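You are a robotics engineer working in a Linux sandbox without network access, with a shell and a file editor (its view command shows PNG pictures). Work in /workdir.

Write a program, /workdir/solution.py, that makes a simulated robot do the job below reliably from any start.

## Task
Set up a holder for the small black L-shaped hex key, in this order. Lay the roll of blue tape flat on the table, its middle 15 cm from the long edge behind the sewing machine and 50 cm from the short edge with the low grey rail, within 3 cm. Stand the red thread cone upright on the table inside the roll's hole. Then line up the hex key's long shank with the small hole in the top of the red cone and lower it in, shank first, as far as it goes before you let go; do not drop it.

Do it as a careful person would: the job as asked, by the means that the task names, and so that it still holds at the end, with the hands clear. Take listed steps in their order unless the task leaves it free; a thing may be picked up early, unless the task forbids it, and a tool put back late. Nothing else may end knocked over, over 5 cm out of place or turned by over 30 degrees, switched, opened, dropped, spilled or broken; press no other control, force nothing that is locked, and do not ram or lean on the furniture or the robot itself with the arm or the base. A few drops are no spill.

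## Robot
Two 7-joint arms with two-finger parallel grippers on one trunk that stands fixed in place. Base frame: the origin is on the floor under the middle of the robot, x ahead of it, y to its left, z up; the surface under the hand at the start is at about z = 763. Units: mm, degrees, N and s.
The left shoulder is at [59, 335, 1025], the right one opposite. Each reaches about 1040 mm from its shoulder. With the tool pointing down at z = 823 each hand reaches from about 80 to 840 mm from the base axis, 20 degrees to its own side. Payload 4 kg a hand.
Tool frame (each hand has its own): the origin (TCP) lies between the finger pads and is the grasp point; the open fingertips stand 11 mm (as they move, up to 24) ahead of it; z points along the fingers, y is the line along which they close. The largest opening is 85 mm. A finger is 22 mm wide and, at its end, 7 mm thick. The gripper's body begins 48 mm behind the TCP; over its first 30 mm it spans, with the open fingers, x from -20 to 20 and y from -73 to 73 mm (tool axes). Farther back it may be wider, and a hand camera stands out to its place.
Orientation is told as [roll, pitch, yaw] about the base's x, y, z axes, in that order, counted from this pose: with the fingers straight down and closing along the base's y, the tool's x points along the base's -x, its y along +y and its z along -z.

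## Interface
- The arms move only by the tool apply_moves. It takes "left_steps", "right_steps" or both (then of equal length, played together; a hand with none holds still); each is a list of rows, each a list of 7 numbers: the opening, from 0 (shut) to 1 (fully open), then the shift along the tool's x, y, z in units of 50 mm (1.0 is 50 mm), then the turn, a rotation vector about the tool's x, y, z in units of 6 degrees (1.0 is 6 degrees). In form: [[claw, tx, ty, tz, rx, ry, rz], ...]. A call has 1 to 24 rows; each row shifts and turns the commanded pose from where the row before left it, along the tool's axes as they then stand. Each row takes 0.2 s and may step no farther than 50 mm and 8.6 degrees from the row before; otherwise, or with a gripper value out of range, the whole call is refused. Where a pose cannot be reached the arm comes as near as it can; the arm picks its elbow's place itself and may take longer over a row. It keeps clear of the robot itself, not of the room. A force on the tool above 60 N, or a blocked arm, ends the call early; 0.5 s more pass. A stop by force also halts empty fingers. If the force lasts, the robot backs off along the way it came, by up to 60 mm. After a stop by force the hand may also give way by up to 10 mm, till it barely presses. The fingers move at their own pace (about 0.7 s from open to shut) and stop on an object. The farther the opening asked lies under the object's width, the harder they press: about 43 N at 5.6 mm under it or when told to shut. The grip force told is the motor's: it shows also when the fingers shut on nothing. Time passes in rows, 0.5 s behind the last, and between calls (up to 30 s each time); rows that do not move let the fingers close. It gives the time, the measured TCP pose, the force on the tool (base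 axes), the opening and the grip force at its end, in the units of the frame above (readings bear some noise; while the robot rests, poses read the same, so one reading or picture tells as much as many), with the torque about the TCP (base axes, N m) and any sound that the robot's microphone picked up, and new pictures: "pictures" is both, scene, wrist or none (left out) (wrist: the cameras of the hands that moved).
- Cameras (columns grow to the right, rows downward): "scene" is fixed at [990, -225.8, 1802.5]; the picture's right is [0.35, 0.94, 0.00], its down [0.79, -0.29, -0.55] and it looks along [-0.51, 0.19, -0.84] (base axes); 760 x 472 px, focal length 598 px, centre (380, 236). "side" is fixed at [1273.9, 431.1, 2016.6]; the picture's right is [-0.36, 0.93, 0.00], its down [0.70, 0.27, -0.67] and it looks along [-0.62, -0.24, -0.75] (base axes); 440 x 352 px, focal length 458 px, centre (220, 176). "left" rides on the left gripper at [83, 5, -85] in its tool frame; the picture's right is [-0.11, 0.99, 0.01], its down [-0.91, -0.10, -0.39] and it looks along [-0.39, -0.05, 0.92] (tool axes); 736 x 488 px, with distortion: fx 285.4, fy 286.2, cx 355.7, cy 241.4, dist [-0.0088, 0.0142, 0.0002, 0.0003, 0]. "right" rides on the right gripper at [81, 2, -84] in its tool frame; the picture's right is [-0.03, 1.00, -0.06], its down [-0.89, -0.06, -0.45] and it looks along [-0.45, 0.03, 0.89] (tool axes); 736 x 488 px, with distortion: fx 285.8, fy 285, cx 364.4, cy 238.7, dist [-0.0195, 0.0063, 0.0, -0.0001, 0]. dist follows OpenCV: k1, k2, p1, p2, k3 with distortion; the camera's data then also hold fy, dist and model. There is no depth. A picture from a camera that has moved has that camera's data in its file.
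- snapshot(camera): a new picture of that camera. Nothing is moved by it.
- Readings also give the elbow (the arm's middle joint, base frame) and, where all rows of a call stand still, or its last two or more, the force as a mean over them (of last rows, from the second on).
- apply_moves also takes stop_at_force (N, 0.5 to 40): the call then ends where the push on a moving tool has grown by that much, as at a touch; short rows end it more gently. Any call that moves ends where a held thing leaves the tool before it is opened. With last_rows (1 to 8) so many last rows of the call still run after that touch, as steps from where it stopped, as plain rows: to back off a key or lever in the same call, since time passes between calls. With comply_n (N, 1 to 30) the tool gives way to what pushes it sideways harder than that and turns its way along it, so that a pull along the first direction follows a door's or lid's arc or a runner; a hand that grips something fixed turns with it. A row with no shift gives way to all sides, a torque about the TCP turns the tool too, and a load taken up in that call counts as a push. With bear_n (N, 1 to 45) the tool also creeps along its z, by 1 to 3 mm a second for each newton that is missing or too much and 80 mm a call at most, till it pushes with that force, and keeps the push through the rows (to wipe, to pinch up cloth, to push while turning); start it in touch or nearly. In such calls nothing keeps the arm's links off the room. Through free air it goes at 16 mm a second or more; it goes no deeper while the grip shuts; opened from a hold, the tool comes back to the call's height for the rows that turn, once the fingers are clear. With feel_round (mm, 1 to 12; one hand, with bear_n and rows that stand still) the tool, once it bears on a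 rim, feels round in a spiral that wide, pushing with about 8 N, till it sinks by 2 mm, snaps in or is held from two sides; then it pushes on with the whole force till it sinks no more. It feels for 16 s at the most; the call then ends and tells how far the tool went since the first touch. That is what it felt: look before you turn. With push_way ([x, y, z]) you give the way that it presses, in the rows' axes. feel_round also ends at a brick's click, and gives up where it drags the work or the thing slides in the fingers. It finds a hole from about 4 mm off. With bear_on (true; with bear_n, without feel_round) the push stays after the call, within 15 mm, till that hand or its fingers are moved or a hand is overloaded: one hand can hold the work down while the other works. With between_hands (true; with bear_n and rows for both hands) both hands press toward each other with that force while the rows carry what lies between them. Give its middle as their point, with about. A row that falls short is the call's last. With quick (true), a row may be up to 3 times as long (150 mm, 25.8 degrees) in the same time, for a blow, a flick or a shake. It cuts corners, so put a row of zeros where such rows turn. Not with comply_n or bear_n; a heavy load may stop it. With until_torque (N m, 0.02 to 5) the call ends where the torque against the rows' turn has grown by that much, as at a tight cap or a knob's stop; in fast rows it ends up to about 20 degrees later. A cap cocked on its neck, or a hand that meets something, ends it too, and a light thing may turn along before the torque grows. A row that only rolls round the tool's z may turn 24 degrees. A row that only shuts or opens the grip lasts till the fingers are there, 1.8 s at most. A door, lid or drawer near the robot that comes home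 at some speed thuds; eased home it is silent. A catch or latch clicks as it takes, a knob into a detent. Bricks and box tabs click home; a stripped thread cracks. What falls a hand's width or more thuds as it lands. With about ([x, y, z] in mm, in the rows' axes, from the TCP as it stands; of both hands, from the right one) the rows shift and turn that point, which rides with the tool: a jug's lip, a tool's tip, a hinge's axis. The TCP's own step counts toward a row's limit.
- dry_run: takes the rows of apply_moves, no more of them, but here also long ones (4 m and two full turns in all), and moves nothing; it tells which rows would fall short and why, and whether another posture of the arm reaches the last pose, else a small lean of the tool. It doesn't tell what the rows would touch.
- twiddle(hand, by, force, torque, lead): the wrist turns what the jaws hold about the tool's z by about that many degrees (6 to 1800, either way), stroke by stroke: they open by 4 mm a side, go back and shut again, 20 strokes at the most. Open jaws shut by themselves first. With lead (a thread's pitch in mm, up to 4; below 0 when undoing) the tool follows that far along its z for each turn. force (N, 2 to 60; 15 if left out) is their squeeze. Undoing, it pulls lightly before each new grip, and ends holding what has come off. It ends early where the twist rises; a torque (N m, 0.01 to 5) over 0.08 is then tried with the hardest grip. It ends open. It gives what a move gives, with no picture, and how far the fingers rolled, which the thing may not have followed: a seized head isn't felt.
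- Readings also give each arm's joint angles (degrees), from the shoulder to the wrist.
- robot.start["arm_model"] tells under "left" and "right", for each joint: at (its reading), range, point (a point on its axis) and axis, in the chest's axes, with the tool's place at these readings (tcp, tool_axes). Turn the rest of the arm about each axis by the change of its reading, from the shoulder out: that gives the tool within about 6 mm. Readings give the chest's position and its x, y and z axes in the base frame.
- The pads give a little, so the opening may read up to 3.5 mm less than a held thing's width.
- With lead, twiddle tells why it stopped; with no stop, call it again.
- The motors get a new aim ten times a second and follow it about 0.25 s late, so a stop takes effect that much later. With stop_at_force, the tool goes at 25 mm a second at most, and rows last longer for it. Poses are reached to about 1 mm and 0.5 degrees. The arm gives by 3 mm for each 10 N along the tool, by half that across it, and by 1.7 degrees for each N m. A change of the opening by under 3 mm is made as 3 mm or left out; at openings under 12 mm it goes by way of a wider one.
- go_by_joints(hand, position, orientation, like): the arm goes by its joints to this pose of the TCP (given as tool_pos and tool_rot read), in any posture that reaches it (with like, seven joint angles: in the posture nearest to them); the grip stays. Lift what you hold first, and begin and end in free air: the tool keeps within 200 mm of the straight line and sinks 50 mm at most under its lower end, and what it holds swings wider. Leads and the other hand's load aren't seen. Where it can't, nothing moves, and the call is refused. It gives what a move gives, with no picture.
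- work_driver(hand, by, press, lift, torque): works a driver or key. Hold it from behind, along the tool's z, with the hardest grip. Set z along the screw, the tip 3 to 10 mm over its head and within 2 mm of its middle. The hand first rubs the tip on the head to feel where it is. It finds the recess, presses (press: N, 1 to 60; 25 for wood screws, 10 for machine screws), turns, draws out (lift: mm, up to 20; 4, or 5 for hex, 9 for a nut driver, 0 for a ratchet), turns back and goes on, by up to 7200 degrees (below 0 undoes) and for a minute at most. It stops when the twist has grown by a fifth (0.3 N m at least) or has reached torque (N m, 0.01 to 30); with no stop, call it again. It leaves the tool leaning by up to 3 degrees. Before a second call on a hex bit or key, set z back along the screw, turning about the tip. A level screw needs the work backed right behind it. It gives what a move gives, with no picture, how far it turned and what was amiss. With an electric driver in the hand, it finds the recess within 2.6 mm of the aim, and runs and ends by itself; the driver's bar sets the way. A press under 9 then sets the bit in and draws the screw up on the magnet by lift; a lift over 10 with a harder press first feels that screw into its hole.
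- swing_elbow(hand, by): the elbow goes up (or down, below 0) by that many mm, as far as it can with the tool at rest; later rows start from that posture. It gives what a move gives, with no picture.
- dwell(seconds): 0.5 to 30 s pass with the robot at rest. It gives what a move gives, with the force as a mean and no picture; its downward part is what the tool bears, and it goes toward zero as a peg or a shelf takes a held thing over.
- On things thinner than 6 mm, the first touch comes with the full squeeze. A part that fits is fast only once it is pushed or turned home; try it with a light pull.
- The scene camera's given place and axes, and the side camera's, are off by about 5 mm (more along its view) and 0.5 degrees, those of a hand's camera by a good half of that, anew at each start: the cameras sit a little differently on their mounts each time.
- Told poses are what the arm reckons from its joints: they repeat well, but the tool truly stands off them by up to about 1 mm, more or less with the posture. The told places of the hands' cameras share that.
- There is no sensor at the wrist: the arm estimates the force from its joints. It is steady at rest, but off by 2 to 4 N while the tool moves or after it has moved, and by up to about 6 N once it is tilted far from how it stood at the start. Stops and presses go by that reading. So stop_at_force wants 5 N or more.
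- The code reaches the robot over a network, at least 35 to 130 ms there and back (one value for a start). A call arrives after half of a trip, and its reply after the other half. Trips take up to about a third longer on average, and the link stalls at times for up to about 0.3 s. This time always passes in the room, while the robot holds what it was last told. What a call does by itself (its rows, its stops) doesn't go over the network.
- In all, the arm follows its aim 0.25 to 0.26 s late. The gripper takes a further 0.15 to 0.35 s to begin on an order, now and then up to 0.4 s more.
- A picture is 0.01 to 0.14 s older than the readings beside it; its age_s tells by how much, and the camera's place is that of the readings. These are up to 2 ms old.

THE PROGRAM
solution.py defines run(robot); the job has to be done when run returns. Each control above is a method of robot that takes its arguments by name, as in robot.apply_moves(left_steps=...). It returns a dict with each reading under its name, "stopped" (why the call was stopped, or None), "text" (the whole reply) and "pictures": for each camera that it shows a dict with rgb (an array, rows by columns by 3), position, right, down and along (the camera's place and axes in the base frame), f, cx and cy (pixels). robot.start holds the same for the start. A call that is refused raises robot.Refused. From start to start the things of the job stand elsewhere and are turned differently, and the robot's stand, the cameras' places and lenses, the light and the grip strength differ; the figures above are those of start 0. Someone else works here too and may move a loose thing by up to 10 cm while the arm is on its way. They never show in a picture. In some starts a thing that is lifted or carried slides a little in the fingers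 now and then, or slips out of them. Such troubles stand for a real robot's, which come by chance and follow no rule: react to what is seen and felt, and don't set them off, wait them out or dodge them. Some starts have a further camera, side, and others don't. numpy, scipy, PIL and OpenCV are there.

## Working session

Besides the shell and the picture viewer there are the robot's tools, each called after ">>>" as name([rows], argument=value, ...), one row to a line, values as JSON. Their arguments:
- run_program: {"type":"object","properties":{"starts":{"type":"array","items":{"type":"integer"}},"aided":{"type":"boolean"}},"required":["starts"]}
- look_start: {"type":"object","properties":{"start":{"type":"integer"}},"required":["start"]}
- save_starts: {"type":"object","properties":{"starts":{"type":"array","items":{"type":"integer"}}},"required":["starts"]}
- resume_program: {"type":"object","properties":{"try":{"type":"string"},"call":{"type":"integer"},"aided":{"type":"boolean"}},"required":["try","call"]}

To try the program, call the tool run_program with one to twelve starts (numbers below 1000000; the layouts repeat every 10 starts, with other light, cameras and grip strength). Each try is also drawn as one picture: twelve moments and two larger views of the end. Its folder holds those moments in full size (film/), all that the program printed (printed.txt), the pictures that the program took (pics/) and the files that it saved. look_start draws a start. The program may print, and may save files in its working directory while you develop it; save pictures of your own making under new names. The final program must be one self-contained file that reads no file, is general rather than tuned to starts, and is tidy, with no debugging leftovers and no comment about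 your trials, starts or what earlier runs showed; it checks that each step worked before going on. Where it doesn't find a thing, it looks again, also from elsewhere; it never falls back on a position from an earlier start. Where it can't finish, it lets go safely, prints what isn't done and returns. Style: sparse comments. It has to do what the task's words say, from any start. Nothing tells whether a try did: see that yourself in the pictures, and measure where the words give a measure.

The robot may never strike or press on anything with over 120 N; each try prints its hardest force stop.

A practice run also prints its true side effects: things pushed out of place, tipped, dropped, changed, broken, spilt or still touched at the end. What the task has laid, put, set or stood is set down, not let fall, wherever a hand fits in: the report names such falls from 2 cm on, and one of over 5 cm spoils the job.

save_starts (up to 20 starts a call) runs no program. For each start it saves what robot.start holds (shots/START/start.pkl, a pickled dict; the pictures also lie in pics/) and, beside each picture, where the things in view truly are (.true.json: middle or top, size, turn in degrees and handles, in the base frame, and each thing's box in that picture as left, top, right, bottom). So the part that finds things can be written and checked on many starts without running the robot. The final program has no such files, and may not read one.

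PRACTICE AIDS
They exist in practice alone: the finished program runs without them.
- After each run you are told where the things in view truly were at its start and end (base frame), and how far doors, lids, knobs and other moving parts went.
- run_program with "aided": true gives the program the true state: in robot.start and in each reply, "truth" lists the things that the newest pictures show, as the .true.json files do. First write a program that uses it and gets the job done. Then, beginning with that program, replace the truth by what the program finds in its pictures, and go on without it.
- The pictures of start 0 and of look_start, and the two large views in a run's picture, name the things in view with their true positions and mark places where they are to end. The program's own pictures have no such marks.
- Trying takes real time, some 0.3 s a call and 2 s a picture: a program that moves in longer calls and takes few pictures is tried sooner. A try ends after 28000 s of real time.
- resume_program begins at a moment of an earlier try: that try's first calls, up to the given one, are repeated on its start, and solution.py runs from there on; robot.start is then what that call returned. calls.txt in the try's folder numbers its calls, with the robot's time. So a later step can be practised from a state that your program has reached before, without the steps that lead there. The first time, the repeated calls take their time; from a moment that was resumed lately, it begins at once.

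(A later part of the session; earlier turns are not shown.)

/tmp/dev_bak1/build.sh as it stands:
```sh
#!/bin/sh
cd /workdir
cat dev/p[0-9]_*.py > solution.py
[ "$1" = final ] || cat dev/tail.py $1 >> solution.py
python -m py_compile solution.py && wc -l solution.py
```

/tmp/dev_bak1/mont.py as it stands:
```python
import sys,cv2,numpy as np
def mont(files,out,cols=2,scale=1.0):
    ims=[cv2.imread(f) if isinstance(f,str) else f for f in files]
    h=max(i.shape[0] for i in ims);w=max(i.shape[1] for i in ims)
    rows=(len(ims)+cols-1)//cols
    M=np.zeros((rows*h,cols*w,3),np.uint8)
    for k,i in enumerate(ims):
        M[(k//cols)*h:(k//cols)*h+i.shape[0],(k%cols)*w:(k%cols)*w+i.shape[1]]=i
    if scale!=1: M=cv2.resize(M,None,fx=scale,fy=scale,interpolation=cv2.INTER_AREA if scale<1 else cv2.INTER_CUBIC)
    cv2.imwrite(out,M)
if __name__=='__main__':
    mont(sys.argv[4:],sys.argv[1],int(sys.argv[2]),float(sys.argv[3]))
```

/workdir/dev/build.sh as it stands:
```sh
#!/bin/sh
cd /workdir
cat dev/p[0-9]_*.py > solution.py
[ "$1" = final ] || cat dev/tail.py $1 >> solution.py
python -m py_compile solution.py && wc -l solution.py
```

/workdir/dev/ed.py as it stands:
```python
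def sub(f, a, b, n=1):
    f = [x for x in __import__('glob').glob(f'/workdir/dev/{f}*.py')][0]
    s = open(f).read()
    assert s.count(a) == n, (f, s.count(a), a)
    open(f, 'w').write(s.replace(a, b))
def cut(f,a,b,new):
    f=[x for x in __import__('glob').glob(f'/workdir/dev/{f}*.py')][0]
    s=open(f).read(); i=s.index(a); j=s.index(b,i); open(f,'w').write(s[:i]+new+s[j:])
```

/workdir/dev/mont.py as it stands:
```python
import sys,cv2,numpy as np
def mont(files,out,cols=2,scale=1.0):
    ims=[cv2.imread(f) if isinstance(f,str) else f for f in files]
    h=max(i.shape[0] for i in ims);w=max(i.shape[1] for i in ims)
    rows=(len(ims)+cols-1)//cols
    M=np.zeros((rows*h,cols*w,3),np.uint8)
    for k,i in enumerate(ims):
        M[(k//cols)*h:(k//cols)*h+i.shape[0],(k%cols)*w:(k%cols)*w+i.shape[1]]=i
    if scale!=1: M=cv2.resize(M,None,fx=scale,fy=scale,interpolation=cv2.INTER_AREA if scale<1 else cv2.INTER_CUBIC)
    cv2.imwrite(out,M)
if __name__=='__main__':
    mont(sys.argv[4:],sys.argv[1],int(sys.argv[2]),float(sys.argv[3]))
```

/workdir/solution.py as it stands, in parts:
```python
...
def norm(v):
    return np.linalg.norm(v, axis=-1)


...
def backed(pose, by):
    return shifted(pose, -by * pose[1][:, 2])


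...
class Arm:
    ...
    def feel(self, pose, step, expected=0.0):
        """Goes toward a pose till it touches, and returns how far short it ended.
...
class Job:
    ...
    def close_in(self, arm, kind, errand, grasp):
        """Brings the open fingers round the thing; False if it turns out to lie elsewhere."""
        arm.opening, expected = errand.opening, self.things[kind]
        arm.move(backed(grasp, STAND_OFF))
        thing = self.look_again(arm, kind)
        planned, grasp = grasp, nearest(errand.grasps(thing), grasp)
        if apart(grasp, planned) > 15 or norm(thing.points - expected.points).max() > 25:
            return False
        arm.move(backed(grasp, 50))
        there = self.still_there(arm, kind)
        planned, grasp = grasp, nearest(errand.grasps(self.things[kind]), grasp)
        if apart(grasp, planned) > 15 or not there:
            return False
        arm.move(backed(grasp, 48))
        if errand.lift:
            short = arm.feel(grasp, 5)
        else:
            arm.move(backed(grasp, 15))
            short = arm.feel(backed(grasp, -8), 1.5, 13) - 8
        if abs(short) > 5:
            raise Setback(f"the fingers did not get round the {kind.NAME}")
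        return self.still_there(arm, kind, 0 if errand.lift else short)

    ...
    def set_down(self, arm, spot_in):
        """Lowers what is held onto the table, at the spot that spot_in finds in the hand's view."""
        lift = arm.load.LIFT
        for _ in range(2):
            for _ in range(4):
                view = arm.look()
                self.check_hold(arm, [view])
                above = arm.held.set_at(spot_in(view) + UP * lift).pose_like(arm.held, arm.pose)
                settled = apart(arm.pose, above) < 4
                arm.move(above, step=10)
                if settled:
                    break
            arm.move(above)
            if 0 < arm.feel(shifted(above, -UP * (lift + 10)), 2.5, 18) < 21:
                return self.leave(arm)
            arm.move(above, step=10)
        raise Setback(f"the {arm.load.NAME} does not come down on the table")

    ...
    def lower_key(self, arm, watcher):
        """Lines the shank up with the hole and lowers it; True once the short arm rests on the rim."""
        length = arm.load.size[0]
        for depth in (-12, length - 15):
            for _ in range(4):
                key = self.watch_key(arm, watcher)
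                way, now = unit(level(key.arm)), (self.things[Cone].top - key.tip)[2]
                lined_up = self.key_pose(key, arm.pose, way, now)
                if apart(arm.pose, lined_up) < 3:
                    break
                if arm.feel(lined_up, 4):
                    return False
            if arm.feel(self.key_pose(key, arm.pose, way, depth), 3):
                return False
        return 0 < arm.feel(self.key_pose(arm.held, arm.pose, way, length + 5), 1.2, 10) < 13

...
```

```bash
cd /workdir && cp dev/final_035.py solution.py; python - <<'EOF'
exec(open('dev/common.py').read())
import re
o={}
for p in sorted(glob.glob('runs/03[2346]*')):
    log=pickle.load(open(p+'/log.pkl','rb'))
    for n,kw,r in log:
        if 'stop_at_force' in kw and r['stopped']:
            rows=np.array(kw.get('left_steps') or kw.get('right_steps')); k=re.search(r'row (\d+)',r['stopped']); st=norm(rows[0,1:4])*50
            o.setdefault((round(rows[0,0]*85),int(np.ceil(st/1.25))),[]).append(round((len(rows)-int(k[1]))*st) if k else -1)
for k,v in o.items(): print(k,dict(zip(*[x.tolist() for x in np.unique(v,return_counts=True)])))
EOF
```

```text
(20, 2) {7: 4, 9: 6, 10: 7, 11: 1, 12: 4, 14: 11, 15: 3, 16: 5, 17: 21, 18: 3, 19: 10, 20: 9, 21: 7, 22: 9}
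(55, 2) {1: 16, 3: 40, 4: 38, 6: 12, 7: 2}
(0, 2) {0: 2, 2: 23, 5: 23, 7: 4, 14: 1, 17: 1, 30: 1, 31: 1}
(0, 1) {0: 7, 1: 11, 2: 6, 4: 1}
```

```bash
cd /workdir && python - <<'EOF'
exec(open('dev/ed.py').read())
sub('p6','length + 5), 1.2, 10) < 13','length + 10), 1.2, 15) < 18')
sub('p6','(lift + 10)), 2.5, 18) < 21','(lift + 15)), 2.5, 23) < 26')
sub('p6','arm.feel(backed(grasp, -8), 1.5, 13) - 8','arm.feel(backed(grasp, -13), 1.5, 18) - 13')
EOF
dev/build.sh final && diff dev/final_035.py solution.py; cp solution.py dev/final_038.py
```

```text
1799 solution.py
1318c1318
<             short = arm.feel(backed(grasp, -8), 1.5, 13) - 8
---
>             short = arm.feel(backed(grasp, -13), 1.5, 18) - 13
1416c1416
<             if 0 < arm.feel(shifted(above, -UP * (lift + 10)), 2.5, 18) < 21:
---
>             if 0 < arm.feel(shifted(above, -UP * (lift + 15)), 2.5, 23) < 26:
1723c1723
<         return 0 < arm.feel(self.key_pose(arm.held, arm.pose, way, length + 5), 1.2, 10) < 13
---
>         return 0 < arm.feel(self.key_pose(arm.held, arm.pose, way, length + 10), 1.2, 15) < 18
```

>>> run_program(starts=[31020,42131,53242,64353,75464,86575,97686,108797,219808,330919])

```text
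start 31020: the program ran to its end; ended at 413 s after 213 calls; force stops 0; side effects: none; picture: runs/038_start31020/film.png
truly, at the start (base frame, mm): masking tape middle [488.0, 192.0, 775.0], turned 116.0 degrees; table's back leaf top [391.0, 80.0, 763.0], turned 95.0 degrees; red thread cone middle [327.0, 84.0, 822.0], turned 39.0 degrees; hex key middle [551.0, -67.0, 764.0], turned -113.0 degrees; blue thread cone middle [400.0, 334.0, 822.0], turned 102.0 degrees
truly, at the end (base frame, mm): masking tape middle [409.0, -19.0, 775.0], turned 112.0 degrees; table's back leaf top [391.0, 80.0, 763.0], turned 95.0 degrees; red thread cone middle [409.0, -17.0, 822.0], turned 39.0 degrees; hex key middle [387.0, -30.0, 837.0], turned 29.0 degrees; blue thread cone middle [400.0, 334.0, 822.0], turned 102.0 degrees; brown thread cone middle [566.0, 526.0, 849.0], turned 95.0 degrees; brown patch middle [695.0, -361.0, 781.0], its own corners [[725.0, -444.0, 781.0], [771.0, -316.0, 781.0], [665.0, -278.0, 781.0], [619.0, -406.0, 781.0]], 100% lying open; brown patch middle [697.0, -169.0, 865.0], its own corners [[767.0, -223.0, 865.0], [738.0, -90.0, 865.0], [628.0, -114.0, 865.0], [657.0, -247.0, 865.0]], 100% lying open; brown patch middle [697.0, -363.0, 780.0], its own corners [[731.0, -444.0, 780.0], [770.0, -314.0, 780.0], [656.0, -286.0, 780.0], [623.0, -411.0, 780.0]], 100% lying open; brown patch middle [699.0, -169.0, 862.0], its own corners [[767.0, -222.0, 862.0], [746.0, -95.0, 862.0], [635.0, -109.0, 862.0], [652.0, -243.0, 862.0]], 100% lying open; brown patch middle [700.0, -169.0, 864.0], its own corners [[762.0, -232.0, 864.0], [757.0, -103.0, 864.0], [639.0, -106.0, 864.0], [650.0, -241.0, 864.0]], 100% lying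 open; tied bundle of patches middle [696.0, -170.0, 847.0], turned 96.0 degrees; tied bundle of patches middle [699.0, -362.0, 771.0], turned 67.0 degrees
truly, parts that move: foot lifter lever turns from 0 (shut) to 80 (open) degrees: 80 at the start, 80 to 80 on the way, 80 at the end; foot pressure knob turns from -180 (shut) to 180 (open) degrees: 0 at the start, 0 to 0 on the way, 0 at the end; presser foot slides from 0 (shut) to 12 (open) mm: 12 at the start, 12 to 12 on the way, 12 at the end; bobbin slide plate slides from 0 (shut) to 50 (open) mm: 0 at the start, 0 to 0 on the way, 0 at the end; thread take-up lever turns from -2 (shut) to 58 (open) degrees: 0 at the start, 0 to 0 on the way, 0 at the end; feed dog slides from -5 (shut) to 5 (open) mm: 0 at the start, 0 to 0 on the way, 0 at the end; upper tension knob turns from -180 (shut) to 180 (open) degrees: -0 at the start, -0 to -0 on the way, -0 at the end; winder latch turns from 0 (shut) to 22 (open) degrees: 0 at the start, 0 to 0 on the way, 0 at the end
The holder is set up, with the key in it.

start 42131: the program ran to its end; ended at 245 s after 142 calls; force stops 0; side effects: none; picture: runs/038_start42131/film.png
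truly, at the start (base frame, mm): masking tape middle [706.0, -33.0, 765.0], turned -5.0 degrees; table's back leaf top [739.0, 37.0, 752.0], turned 45.0 degrees; red thread cone middle [803.0, 217.0, 811.0], turned 128.0 degrees; hex key middle [413.0, -147.0, 753.0], turned 124.0 degrees
truly, at the end (base frame, mm): masking tape middle [666.0, -44.0, 765.0], turned -6.0 degrees; table's back leaf top [739.0, 37.0, 752.0], turned 45.0 degrees; red thread cone middle [665.0, -44.0, 811.0], turned 128.0 degrees; hex key middle [661.0, -22.0, 826.0], turned -82.0 degrees; blue thread cone middle [957.0, 207.0, 811.0], turned 86.0 degrees; brown patch middle [597.0, -480.0, 768.0], its own corners [[553.0, -556.0, 768.0], [680.0, -509.0, 768.0], [641.0, -403.0, 768.0], [513.0, -451.0, 768.0]], 100% lying open; brown patch middle [597.0, -482.0, 767.0], its own corners [[557.0, -560.0, 767.0], [681.0, -507.0, 767.0], [629.0, -401.0, 767.0], [512.0, -457.0, 767.0]], 100% lying open; tied bundle of patches middle [599.0, -483.0, 759.0], turned 17.0 degrees; brown patch middle [746.0, -358.0, 856.0], its own corners [[749.0, -446.0, 856.0], [832.0, -338.0, 856.0], [743.0, -269.0, 856.0], [660.0, -377.0, 856.0]], 100% lying open
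truly, parts that move: foot lifter lever turns from 0 (shut) to 80 (open) degrees: 80 at the start, 80 to 80 on the way, 80 at the end; foot pressure knob turns from -180 (shut) to 180 (open) degrees: 0 at the start, 0 to 0 on the way, 0 at the end
The holder is set up, with the key in it.

start 53242: the program ran to its end; ended at 301 s after 158 calls; force stops 0; side effects: none; picture: runs/038_start53242/film.png
truly, at the start (base frame, mm): masking tape middle [476.0, 206.0, 768.0], turned 108.0 degrees; table's back leaf top [362.0, 120.0, 757.0], turned 89.0 degrees; red thread cone middle [331.0, 270.0, 816.0], turned 120.0 degrees; hex key middle [332.0, -113.0, 758.0], turned -104.0 degrees; blue thread cone middle [386.0, 380.0, 816.0], turned 117.0 degrees; brown patch middle [643.0, -156.0, 859.0], its own corners [[708.0, -217.0, 859.0], [691.0, -82.0, 859.0], [580.0, -96.0, 859.0], [596.0, -230.0, 859.0]], 100% lying open; brown thread cone middle [579.0, 548.0, 843.0], turned 89.0 degrees; brown patch middle [645.0, -157.0, 856.0], its own corners [[708.0, -216.0, 856.0], [699.0, -87.0, 856.0], [586.0, -91.0, 856.0], [591.0, -226.0, 856.0]], 100% lying open; brown patch middle [646.0, -157.0, 858.0], its own corners [[702.0, -226.0, 858.0], [709.0, -96.0, 858.0], [591.0, -88.0, 858.0], [589.0, -224.0, 858.0]], 100% lying open; tied bundle of patches middle [641.0, -157.0, 839.0], turned 91.0 degrees; tied bundle of patches middle [644.0, -155.0, 807.0], turned 92.0 degrees; winder latch middle [836.0, 295.0, 1019.0], turned to 0.0 degrees (shut 0.0, open 22.0); gold bobbin middle [838.0, 271.0, 1021.0], turned 89.0 degrees; bobbin winder spindle middle [838.0, 271.0, 1016.0], turned to 0.0 degrees (shut 0.0, open 360.0)
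truly, at the end (base frame, mm): masking tape middle [367.0, 11.0, 768.0], turned 106.0 degrees; table's back leaf top [362.0, 120.0, 757.0], turned 89.0 degrees; red thread cone middle [367.0, 12.0, 816.0], turned 120.0 degrees; hex key middle [345.0, 10.0, 831.0], turned 1.0 degrees; blue thread cone middle [386.0, 380.0, 816.0], turned 117.0 degrees; brown thread cone middle [579.0, 548.0, 843.0], turned 89.0 degrees; brown patch middle [643.0, -156.0, 859.0], its own corners [[708.0, -217.0, 859.0], [691.0, -82.0, 859.0], [580.0, -96.0, 859.0], [596.0, -230.0, 859.0]], 100% lying open; brown patch middle [623.0, -348.0, 775.0], its own corners [[645.0, -433.0, 775.0], [703.0, -311.0, 775.0], [601.0, -263.0, 775.0], [543.0, -385.0, 776.0]], 100% lying open; brown patch middle [645.0, -157.0, 856.0], its own corners [[708.0, -216.0, 856.0], [699.0, -87.0, 856.0], [586.0, -91.0, 856.0], [591.0, -226.0, 856.0]], 100% lying open; brown patch middle [646.0, -157.0, 858.0], its own corners [[702.0, -226.0, 858.0], [709.0, -96.0, 858.0], [591.0, -88.0, 858.0], [589.0, -224.0, 858.0]], 100% lying open; brown patch middle [624.0, -350.0, 774.0], its own corners [[650.0, -434.0, 774.0], [702.0, -309.0, 774.0], [591.0, -269.0, 774.0], [546.0, -391.0, 774.0]], 100% lying open; tied bundle of patches middle [641.0, -157.0, 839.0], turned 91.0 degrees; tied bundle of patches middle [627.0, -349.0, 765.0], turned 62.0 degrees
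truly, parts that move: winder latch turns from 0 (shut) to 22 (open) degrees: 0 at the start, 0 to 0 on the way, 0 at the end; bobbin winder spindle turns from 0 (shut) to 360 (open) degrees: 0 at the start, 0 to 0 on the way, 0 at the end; foot lifter lever turns from 0 (shut) to 80 (open) degrees: 80 at the start, 80 to 80 on the way, 80 at the end; foot pressure knob turns from -180 (shut) to 180 (open) degrees: 0 at the start, 0 to 0 on the way, 0 at the end; presser foot slides from 0 (shut) to 12 (open) mm: 12 at the start, 12 to 12 on the way, 12 at the end; bobbin slide plate slides from 0 (shut) to 50 (open) mm: 0 at the start, 0 to 0 on the way, 0 at the end
The holder is set up, with the key in it.

start 64353: the program ran to its end; ended at 252 s after 155 calls; force stops 0; side effects: none; picture: runs/038_start64353/film.png
truly, at the start (base frame, mm): masking tape middle [733.0, 197.0, 770.0], turned 108.0 degrees; table's back leaf top [621.0, 147.0, 758.0], turned 92.0 degrees; red thread cone middle [532.0, 157.0, 817.0], turned 130.0 degrees; hex key middle [581.0, -180.0, 760.0], turned -29.0 degrees
truly, at the end (base frame, mm): masking tape middle [632.0, 38.0, 770.0], turned 109.0 degrees; table's back leaf top [621.0, 147.0, 758.0], turned 92.0 degrees; red thread cone middle [631.0, 38.0, 817.0], turned 131.0 degrees; hex key middle [607.0, 38.0, 833.0], turned 2.0 degrees; blue thread cone middle [653.0, 409.0, 817.0], turned 129.0 degrees; brown thread cone middle [817.0, 584.0, 844.0], turned 92.0 degrees; brown patch middle [916.0, -116.0, 861.0], its own corners [[983.0, -173.0, 861.0], [960.0, -40.0, 861.0], [849.0, -58.0, 861.0], [872.0, -192.0, 861.0]], 100% lying open; brown patch middle [917.0, -116.0, 858.0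], its own corners [[983.0, -173.0, 858.0], [968.0, -44.0, 858.0], [856.0, -53.0, 858.0], [867.0, -188.0, 858.0]], 100% lying open; brown patch middle [905.0, -308.0, 776.0], its own corners [[931.0, -392.0, 776.0], [983.0, -267.0, 776.0], [878.0, -224.0, 776.0], [827.0, -350.0, 776.0]], 100% lying open; brown patch middle [919.0, -116.0, 859.0], its own corners [[978.0, -182.0, 859.0], [978.0, -53.0, 859.0], [860.0, -51.0, 859.0], [865.0, -186.0, 859.0]], 100% lying open; brown patch middle [906.0, -310.0, 775.0], its own corners [[937.0, -392.0, 775.0], [982.0, -264.0, 775.0], [869.0, -231.0, 775.0], [830.0, -355.0, 775.0]], 100% lying open; tied bundle of patches middle [914.0, -117.0, 841.0], turned 93.0 degrees; tied bundle of patches middle [909.0, -309.0, 766.0], turned 64.0 degrees
truly, parts that move: foot lifter lever turns from 0 (shut) to 80 (open) degrees: 80 at the start, 80 to 80 on the way, 80 at the end; foot pressure knob turns from -180 (shut) to 180 (open) degrees: 0 at the start, 0 to 0 on the way, 0 at the end; presser foot slides from 0 (shut) to 12 (open) mm: 12 at the start, 12 to 12 on the way, 12 at the end; bobbin slide plate slides from 0 (shut) to 50 (open) mm: 0 at the start, 0 to 0 on the way, 0 at the end
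The holder is set up, with the key in it.

start 75464: the program ran to its end; ended at 348 s after 178 calls; force stops 0; side effects: none; picture: runs/038_start75464/film.png
truly, at the start (base frame, mm): masking tape middle [293.0, -53.0, 770.0], turned -156.0 degrees; table's back leaf top [357.0, 28.0, 758.0], turned 87.0 degrees; red thread cone middle [294.0, 283.0, 817.0], turned -136.0 degrees; hex key middle [468.0, -277.0, 760.0], turned 127.0 degrees; blue thread cone middle [407.0, 281.0, 817.0], turned 90.0 degrees; brown patch middle [629.0, -258.0, 863.0], its own corners [[690.0, -321.0, 863.0], [679.0, -186.0, 863.0], [567.0, -195.0, 863.0], [578.0, -331.0, 863.0]], 100% lying open; brown patch middle [630.0, -259.0, 860.0], its own corners [[691.0, -321.0, 860.0], [686.0, -191.0, 860.0], [574.0, -191.0, 860.0], [573.0, -327.0, 860.0]], 100% lying open; brown patch middle [631.0, -259.0, 861.0], its own corners [[684.0, -330.0, 861.0], [696.0, -201.0, 861.0], [578.0, -189.0, 861.0], [572.0, -324.0, 861.0]], 100% lying open; tied bundle of patches middle [627.0, -259.0, 844.0], turned 89.0 degrees; brown thread cone middle [588.0, 448.0, 844.0], turned 87.0 degrees; tied bundle of patches middle [630.0, -257.0, 812.0], turned 90.0 degrees; foot lifter lever middle [758.0, -23.0, 873.0], turned to 80.0 degrees (shut 0.0, open 80.0); foot pressure knob middle [815.0, -36.0, 1030.0], turned to 0.0 degrees (shut -180.0, open 180.0); tied bundle of patches middle [628.0, -256.0, 777.0], turned 90.0 degrees; brown thread cone middle [627.0, 536.0, 844.0], turned 87.0 degrees; winder latch middle [837.0, 186.0, 1020.0], turned to 0.0 degrees (shut 0.0, open 22.0)
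truly, at the end (base frame, mm): masking tape middle [358.0, -80.0, 770.0], turned -156.0 degrees; table's back leaf top [357.0, 28.0, 758.0], turned 87.0 degrees; red thread cone middle [357.0, -80.0, 817.0], turned -136.0 degrees; hex key middle [380.0, -93.0, 833.0], turned 153.0 degrees; blue thread cone middle [407.0, 281.0, 817.0], turned 90.0 degrees; brown thread cone middle [588.0, 448.0, 844.0], turned 87.0 degrees; brown patch middle [629.0, -258.0, 863.0], its own corners [[690.0, -321.0, 863.0], [679.0, -186.0, 863.0], [567.0, -195.0, 863.0], [578.0, -331.0, 863.0]], 100% lying open; brown patch middle [630.0, -259.0, 860.0], its own corners [[691.0, -321.0, 860.0], [686.0, -191.0, 860.0], [574.0, -191.0, 860.0], [573.0, -327.0, 860.0]], 100% lying open; brown patch middle [631.0, -259.0, 861.0], its own corners [[684.0, -330.0, 861.0], [696.0, -201.0, 861.0], [578.0, -189.0, 861.0], [572.0, -324.0, 861.0]], 100% lying open; brown patch middle [601.0, -449.0, 775.0], its own corners [[620.0, -535.0, 775.0], [682.0, -414.0, 775.0], [582.0, -363.0, 775.0], [520.0, -484.0, 775.0]], 100% lying open; brown patch middle [603.0, -451.0, 773.0], its own corners [[626.0, -536.0, 773.0], [682.0, -412.0, 773.0], [572.0, -369.0, 773.0], [523.0, -489.0, 773.0]], 100% lying open; tied bundle of patches middle [627.0, -259.0, 844.0], turned 89.0 degrees; tied bundle of patches middle [605.0, -450.0, 766.0], turned 60.0 degrees
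truly, parts that move: foot lifter lever turns from 0 (shut) to 80 (open) degrees: 80 at the start, 80 to 80 on the way, 80 at the end; foot pressure knob turns from -180 (shut) to 180 (open) degrees: 0 at the start, 0 to 0 on the way, 0 at the end; winder latch turns from 0 (shut) to 22 (open) degrees: 0 at the start, 0 to 0 on the way, 0 at the end; bobbin slide plate slides from 0 (shut) to 50 (open) mm: 0 at the start, 0 to 0 on the way, 0 at the end; presser foot slides from 0 (shut) to 12 (open) mm: 12 at the start, 12 to 12 on the way, 12 at the end
The holder is set up, with the key in it.

start 86575: the program ran to its end; ended at 290 s after 153 calls; force stops 0; side effects: none; picture: runs/038_start86575/film.png
truly, at the start (base frame, mm): masking tape middle [418.0, 43.0, 773.0], turned 156.0 degrees; table's back leaf top [435.0, 123.0, 761.0], turned 89.0 degrees; red thread cone middle [565.0, 276.0, 820.0], turned -168.0 degrees; hex key middle [350.0, -317.0, 762.0], turned 175.0 degrees; blue thread cone middle [476.0, 382.0, 820.0], turned 107.0 degrees
truly, at the end (base frame, mm): masking tape middle [441.0, 13.0, 773.0], turned 154.0 degrees; table's back leaf top [435.0, 123.0, 761.0], turned 89.0 degrees; red thread cone middle [441.0, 13.0, 820.0], turned -168.0 degrees; hex key middle [464.0, 0.0, 836.0], turned 152.0 degrees; blue thread cone middle [476.0, 382.0, 820.0], turned 107.0 degrees; brown thread cone middle [653.0, 550.0, 847.0], turned 89.0 degrees; brown patch middle [715.0, -155.0, 863.0], its own corners [[779.0, -215.0, 863.0], [763.0, -81.0, 863.0], [652.0, -94.0, 863.0], [667.0, -228.0, 863.0]], 100% lying open; brown patch middle [717.0, -155.0, 860.0], its own corners [[779.0, -215.0, 860.0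], [771.0, -86.0, 860.0], [659.0, -89.0, 860.0], [662.0, -224.0, 860.0]], 100% lying open; brown patch middle [718.0, -155.0, 862.0], its own corners [[774.0, -224.0, 862.0], [781.0, -95.0, 862.0], [663.0, -86.0, 862.0], [661.0, -222.0, 862.0]], 100% lying open; brown patch middle [696.0, -346.0, 779.0], its own corners [[717.0, -431.0, 779.0], [776.0, -309.0, 779.0], [674.0, -260.0, 779.0], [615.0, -383.0, 779.0]], 100% lying open; brown patch middle [696.0, -347.0, 778.0], its own corners [[722.0, -431.0, 778.0], [774.0, -306.0, 778.0], [663.0, -267.0, 778.0], [618.0, -388.0, 778.0]], 100% lying open; tied bundle of patches middle [713.0, -155.0, 843.0], turned 90.0 degrees; tied bundle of patches middle [698.0, -347.0, 769.0], turned 61.0 degrees
truly, parts that move: foot lifter lever turns from 0 (shut) to 80 (open) degrees: 80 at the start, 80 to 80 on the way, 80 at the end; winder latch turns from 0 (shut) to 22 (open) degrees: 0 at the start, 0 to 0 on the way, 0 at the end; foot pressure knob turns from -180 (shut) to 180 (open) degrees: 0 at the start, 0 to 0 on the way, 0 at the end; handwheel turns from 0 (shut) to 360 (open) degrees: -0 at the start, -0 to -0 on the way, -0 at the end; presser foot slides from 0 (shut) to 12 (open) mm: 12 at the start, 12 to 12 on the way, 12 at the end; bobbin slide plate slides from 0 (shut) to 50 (open) mm: 0 at the start, 0 to 0 on the way, 0 at the end
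The holder is set up, with the key in it.

start 97686: the program ran to its end; ended at 323 s after 170 calls; force stops 0; side effects: none; picture: runs/038_start97686/film.png
truly, at the start (base frame, mm): masking tape middle [338.0, 21.0, 766.0], turned -111.0 degrees; table's back leaf top [360.0, 65.0, 755.0], turned 88.0 degrees; red thread cone middle [452.0, 156.0, 814.0], turned -100.0 degrees; hex key middle [461.0, -204.0, 756.0], turned -125.0 degrees; brown patch middle [636.0, -217.0, 856.0], its own corners [[699.0, -279.0, 856.0], [685.0, -144.0, 856.0], [573.0, -155.0, 856.0], [587.0, -290.0, 856.0]], 100% lying open; brown patch middle [638.0, -218.0, 854.0], its own corners [[699.0, -278.0, 854.0], [693.0, -149.0, 854.0], [581.0, -151.0, 854.0], [582.0, -286.0, 854.0]], 100% lying open; brown patch middle [639.0, -218.0, 855.0], its own corners [[693.0, -288.0, 855.0], [702.0, -158.0, 855.0], [585.0, -148.0, 855.0], [581.0, -283.0, 855.0]], 100% lying open; tied bundle of patches middle [634.0, -218.0, 836.0], turned 89.0 degrees; tied bundle of patches middle [637.0, -215.0, 804.0], turned 91.0 degrees; foot pressure knob middle [819.0, 9.0, 1026.0], turned to 0.0 degrees (shut -180.0, open 180.0); tied bundle of patches middle [636.0, -214.0, 772.0], turned 91.0 degrees; blue thread cone middle [394.0, 324.0, 814.0], turned 128.0 degrees; foot lifter lever middle [761.0, 21.0, 870.0], turned to 80.0 degrees (shut 0.0, open 80.0)
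truly, at the end (base frame, mm): masking tape middle [364.0, -44.0, 766.0], turned -111.0 degrees; table's back leaf top [360.0, 65.0, 755.0], turned 88.0 degrees; red thread cone middle [363.0, -44.0, 814.0], turned -100.0 degrees; hex key middle [338.0, -44.0, 829.0], turned -2.0 degrees; blue thread cone middle [394.0, 324.0, 814.0], turned 128.0 degrees; brown thread cone middle [584.0, 489.0, 841.0], turned 88.0 degrees; brown patch middle [612.0, -408.0, 772.0], its own corners [[633.0, -494.0, 772.0], [693.0, -372.0, 772.0], [591.0, -322.0, 772.0], [532.0, -444.0, 772.0]], 100% lying open; brown patch middle [614.0, -409.0, 770.0], its own corners [[639.0, -494.0, 770.0], [692.0, -370.0, 770.0], [582.0, -329.0, 770.0], [535.0, -450.0, 770.0]], 100% lying open; brown patch middle [636.0, -217.0, 856.0], its own corners [[699.0, -279.0, 856.0], [685.0, -144.0, 856.0], [573.0, -155.0, 856.0], [587.0, -290.0, 856.0]], 100% lying open; brown patch middle [638.0, -218.0, 854.0], its own corners [[699.0, -278.0, 854.0], [693.0, -149.0, 854.0], [581.0, -151.0, 854.0], [582.0, -286.0, 854.0]], 100% lying open; brown patch middle [639.0, -218.0, 855.0], its own corners [[693.0, -288.0, 855.0], [702.0, -158.0, 855.0], [585.0, -148.0, 855.0], [581.0, -283.0, 855.0]], 100% lying open; tied bundle of patches middle [616.0, -409.0, 762.0], turned 61.0 degrees
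truly, parts that move: foot pressure knob turns from -180 (shut) to 180 (open) degrees: 0 at the start, 0 to 0 on the way, 0 at the end; foot lifter lever turns from 0 (shut) to 80 (open) degrees: 80 at the start, 80 to 80 on the way, 80 at the end; presser foot slides from 0 (shut) to 12 (open) mm: 12 at the start, 12 to 12 on the way, 12 at the end; winder latch turns from 0 (shut) to 22 (open) degrees: 0 at the start, 0 to 0 on the way, 0 at the end
The holder is set up, with the key in it.

start 108797: the program ran to its end; ended at 321 s after 170 calls; force stops 0; side effects: none; picture: runs/038_start108797/film.png
truly, at the start (base frame, mm): masking tape middle [450.0, 67.0, 773.0], turned 60.0 degrees; table's back leaf top [402.0, 143.0, 760.0], turned 91.0 degrees; red thread cone middle [305.0, 195.0, 819.0], turned 170.0 degrees; hex key middle [403.0, -180.0, 761.0], turned -157.0 degrees; blue thread cone middle [436.0, 414.0, 819.0], turned 33.0 degrees
truly, at the end (base frame, mm): masking tape middle [412.0, 36.0, 773.0], turned 60.0 degrees; table's back leaf top [402.0, 143.0, 760.0], turned 91.0 degrees; red thread cone middle [411.0, 36.0, 819.0], turned 170.0 degrees; hex key middle [434.0, 40.0, 834.0], turned -165.0 degrees; blue thread cone middle [436.0, 414.0, 819.0], turned 33.0 degrees; brown thread cone middle [603.0, 578.0, 846.0], turned 91.0 degrees; brown patch middle [678.0, -317.0, 778.0], its own corners [[703.0, -401.0, 778.0], [756.0, -276.0, 778.0], [653.0, -232.0, 778.0], [600.0, -357.0, 778.0]], 100% lying open; brown patch middle [680.0, -318.0, 777.0], its own corners [[709.0, -401.0, 777.0], [756.0, -274.0, 777.0], [644.0, -238.0, 777.0], [604.0, -361.0, 777.0]], 100% lying open; brown patch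 middle [693.0, -124.0, 863.0], its own corners [[759.0, -182.0, 862.0], [738.0, -48.0, 862.0], [627.0, -65.0, 863.0], [648.0, -199.0, 863.0]], 100% lying open; brown patch middle [694.0, -124.0, 860.0], its own corners [[759.0, -181.0, 860.0], [746.0, -53.0, 860.0], [634.0, -60.0, 860.0], [643.0, -196.0, 860.0]], 100% lying open; brown patch middle [696.0, -124.0, 861.0], its own corners [[754.0, -191.0, 861.0], [756.0, -62.0, 861.0], [638.0, -58.0, 861.0], [641.0, -193.0, 861.0]], 100% lying open; tied bundle of patches middle [691.0, -125.0, 845.0], turned 93.0 degrees; tied bundle of patches middle [683.0, -317.0, 768.0], turned 64.0 degrees
truly, parts that move: foot lifter lever turns from 0 (shut) to 80 (open) degrees: 80 at the start, 80 to 80 on the way, 80 at the end; foot pressure knob turns from -180 (shut) to 180 (open) degrees: 0 at the start, 0 to 0 on the way, 0 at the end; presser foot slides from 0 (shut) to 12 (open) mm: 12 at the start, 12 to 12 on the way, 12 at the end
The holder is set up, with the key in it.

start 219808: the program ran to its end; ended at 323 s after 170 calls; force stops 0; side effects: none; picture: runs/038_start219808/film.png
truly, at the start (base frame, mm): masking tape middle [370.0, 212.0, 764.0], turned 72.0 degrees; table's back leaf top [388.0, 94.0, 752.0], turned 88.0 degrees; red thread cone middle [390.0, 89.0, 811.0], turned -96.0 degrees; hex key middle [350.0, -187.0, 753.0], turned -61.0 degrees; brown patch middle [657.0, -193.0, 860.0], its own corners [[720.0, -255.0, 859.0], [707.0, -120.0, 859.0], [595.0, -130.0, 860.0], [607.0, -265.0, 860.0]], 100% lying open; brown patch middle [657.0, -193.0, 857.0], its own corners [[717.0, -255.0, 857.0], [714.0, -126.0, 857.0], [602.0, -125.0, 857.0], [600.0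, -260.0, 857.0]], 100% lying open; brown patch middle [660.0, -193.0, 858.0], its own corners [[713.0, -263.0, 858.0], [724.0, -134.0, 858.0], [607.0, -122.0, 858.0], [601.0, -258.0, 858.0]], 100% lying open; tied bundle of patches middle [658.0, -193.0, 840.0], turned 89.0 degrees; blue thread cone middle [426.0, 343.0, 811.0], turned 78.0 degrees; tied bundle of patches middle [661.0, -191.0, 806.0], turned 90.0 degrees; tied bundle of patches middle [660.0, -189.0, 771.0], turned 90.0 degrees; foot pressure knob middle [846.0, 31.0, 1023.0], turned to 0.0 degrees (shut -180.0, open 180.0)
truly, at the end (base frame, mm): masking tape middle [392.0, -16.0, 764.0], turned 73.0 degrees; table's back leaf top [388.0, 94.0, 752.0], turned 88.0 degrees; red thread cone middle [392.0, -15.0, 811.0], turned -97.0 degrees; hex key middle [370.0, -14.0, 826.0], turned -3.0 degrees; blue thread cone middle [426.0, 343.0, 811.0], turned 78.0 degrees; brown thread cone middle [619.0, 514.0, 838.0], turned 88.0 degrees; brown patch middle [657.0, -193.0, 860.0], its own corners [[720.0, -255.0, 859.0], [707.0, -120.0, 859.0], [595.0, -130.0, 860.0], [607.0, -265.0, 860.0]], 100% lying open; brown patch middle [657.0, -193.0, 857.0], its own corners [[717.0, -255.0, 857.0], [714.0, -126.0, 857.0], [602.0, -125.0, 857.0], [600.0, -260.0, 857.0]], 100% lying open; brown patch middle [660.0, -193.0, 858.0], its own corners [[713.0, -263.0, 858.0], [724.0, -134.0, 858.0], [607.0, -122.0, 858.0], [601.0, -258.0, 858.0]], 100% lying open; brown patch middle [633.0, -383.0, 770.0], its own corners [[653.0, -469.0, 770.0], [714.0, -348.0, 770.0], [614.0, -297.0, 770.0], [552.0, -418.0, 770.0]], 100% lying open; brown patch middle [635.0, -384.0, 769.0], its own corners [[658.0, -469.0,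 769.0], [714.0, -346.0, 769.0], [604.0, -303.0, 769.0], [555.0, -423.0, 769.0]], 100% lying open; tied bundle of patches middle [658.0, -193.0, 840.0], turned 89.0 degrees
truly, parts that move: foot pressure knob turns from -180 (shut) to 180 (open) degrees: 0 at the start, 0 to 0 on the way, 0 at the end; foot lifter lever turns from 0 (shut) to 80 (open) degrees: 80 at the start, 80 to 80 on the way, 80 at the end; bobbin slide plate slides from 0 (shut) to 50 (open) mm: 0 at the start, 0 to 0 on the way, 0 at the end
The holder is set up, with the key in it.

start 330919: the program ran to its end; ended at 309 s after 172 calls; force stops 0; side effects: none; picture: runs/038_start330919/film.png
truly, at the start (base frame, mm): masking tape middle [500.0, 0.0, 767.0], turned 141.0 degrees; table's back leaf top [401.0, 81.0, 754.0], turned 93.0 degrees; red thread cone middle [402.0, 222.0, 814.0], turned -17.0 degrees; hex key middle [367.0, -359.0, 756.0], turned 156.0 degrees; blue thread cone middle [408.0, 348.0, 814.0], turned 138.0 degrees; brown patch middle [702.0, -175.0, 855.0], its own corners [[770.0, -231.0, 855.0], [744.0, -98.0, 855.0], [634.0, -119.0, 855.0], [659.0, -252.0, 855.0]], 100% lying open; brown patch middle [703.0, -176.0, 852.0], its own corners [[770.0, -231.0, 852.0], [752.0, -103.0, 852.0], [640.0, -114.0, 852.0], [654.0, -249.0, 852.0]], 100% lying open; brown patch middle [705.0, -176.0, 853.0], its own corners [[765.0, -240.0, 853.0], [762.0, -111.0, 853.0], [644.0, -111.0, 853.0], [652.0, -246.0, 853.0]], 100% lying open; tied bundle of patches middle [700.0, -176.0, 837.0], turned 95.0 degrees; tied bundle of patches middle [702.0, -174.0, 806.0], turned 96.0 degrees
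truly, at the end (base frame, mm): masking tape middle [415.0, -27.0, 767.0], turned 141.0 degrees; table's back leaf top [401.0, 81.0, 754.0], turned 93.0 degrees; red thread cone middle [415.0, -26.0, 814.0], turned -17.0 degrees; hex key middle [438.0, -35.0, 829.0], turned 160.0 degrees; blue thread cone middle [408.0, 348.0, 814.0], turned 138.0 degrees; brown thread cone middle [587.0, 523.0, 841.0], turned 93.0 degrees; brown patch middle [702.0, -175.0, 855.0], its own corners [[770.0, -231.0, 855.0], [744.0, -98.0, 855.0], [634.0, -119.0, 855.0], [659.0, -252.0, 855.0]], 100% lying open; brown patch middle [695.0, -368.0, 771.0], its own corners [[723.0, -451.0, 771.0], [772.0, -325.0, 771.0], [666.0, -284.0, 771.0], [618.0, -411.0, 771.0]], 100% lying open; brown patch middle [703.0, -176.0, 852.0], its own corners [[770.0, -231.0, 852.0], [752.0, -103.0, 852.0], [640.0, -114.0, 852.0], [654.0, -249.0, 852.0]], 100% lying open; brown patch middle [705.0, -176.0, 853.0], its own corners [[765.0, -240.0, 853.0], [762.0, -111.0, 853.0], [644.0, -111.0, 853.0], [652.0, -246.0, 853.0]], 100% lying open; brown patch middle [696.0, -369.0, 770.0], its own corners [[728.0, -451.0, 770.0], [771.0, -322.0, 770.0], [657.0, -291.0, 770.0], [621.0, -416.0, 770.0]], 100% lying open; tied bundle of patches middle [700.0, -176.0, 837.0], turned 95.0 degrees; tied bundle of patches middle [698.0, -368.0, 762.0], turned 66.0 degrees
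truly, parts that move: foot lifter lever turns from 0 (shut) to 80 (open) degrees: 80 at the start, 80 to 80 on the way, 80 at the end; foot pressure knob turns from -180 (shut) to 180 (open) degrees: 0 at the start, 0 to 0 on the way, 0 at the end; presser foot slides from 0 (shut) to 12 (open) mm: 12 at the start, 12 to 12 on the way, 12 at the end; bobbin slide plate slides from 0 (shut) to 50 (open) mm: 0 at the start, 0 to 0 on the way, 0 at the end
The holder is set up, with the key in it.
```

```bash
cd /workdir && python - <<'EOF'
import numpy as np,glob,cv2,json
R={31020:([409,-19],[391,80,763],95,[409,-17],[387,-30,837]),42131:([666,-44],[739,37,752],45,[665,-44],[661,-22,826]),53242:([367,11],[362,120,757],89,[367,12],[345,10,831]),
64353:([632,38],[621,147,758],92,[631,38],[607,38,833]),75464:([358,-80],[357,28,758],87,[357,-80],[380,-93,833]),86575:([441,13],[435,123,761],89,[441,13],[464,0,836]),
97686:([364,-44],[360,65,755],88,[363,-44],[338,-44,829]),108797:([412,36],[402,143,760],91,[411,36],[434,40,834]),219808:([392,-16],[388,94,752],88,[392,-15],[370,-14,826]),330919:([415,-27],[401,81,754],93,[415,-26],[438,-35,829])}
ims=[]
for s,(r,l,y,c,k) in R.items():
    U=np.array([np.cos(np.radians(y)),np.sin(np.radians(y))]);V=np.array([U[1],-U[0]]);g=l[:2]-110*U+11*V
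    print(s,'roll off %.0f'%np.linalg.norm(r-g),'cone off %.0f'%np.linalg.norm(np.subtract(c,r)),'key height',k[2]-l[2])
    f=sorted(glob.glob(f'runs/038_start{s}/pics/*.png'),key=lambda f:int(f.split('/')[-1].split('_')[0]))[-1]
    ims.append(cv2.resize(cv2.imread(f)[160:320,280:440],(240,240),interpolation=cv2.INTER_CUBIC))
cv2.imwrite('dev/o.png',np.concatenate([np.concatenate(ims[:5],1),np.concatenate(ims[5:],1)]))
EOF
cmp solution.py runs/038_start31020/solution.py && echo same as tried; grep -cE 'truth|pickle|harness|open\(' solution.py
```

```text
31020 roll off 10 cone off 2 key height 74
42131 roll off 5 cone off 1 key height 74
53242 roll off 4 cone off 1 key height 74
64353 roll off 4 cone off 1 key height 75
75464 roll off 5 cone off 1 key height 75
86575 roll off 3 cone off 0 key height 75
97686 roll off 3 cone off 1 key height 74
108797 roll off 4 cone off 1 key height 74
219808 roll off 3 cone off 1 key height 74
330919 roll off 3 cone off 1 key height 75
same as tried
0
```

View /workdir/dev/o.png

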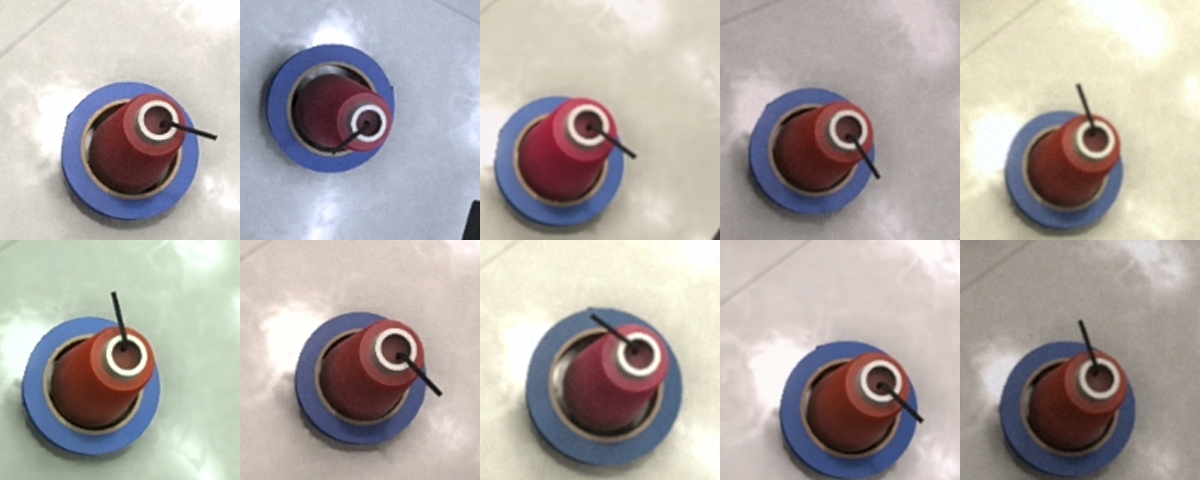

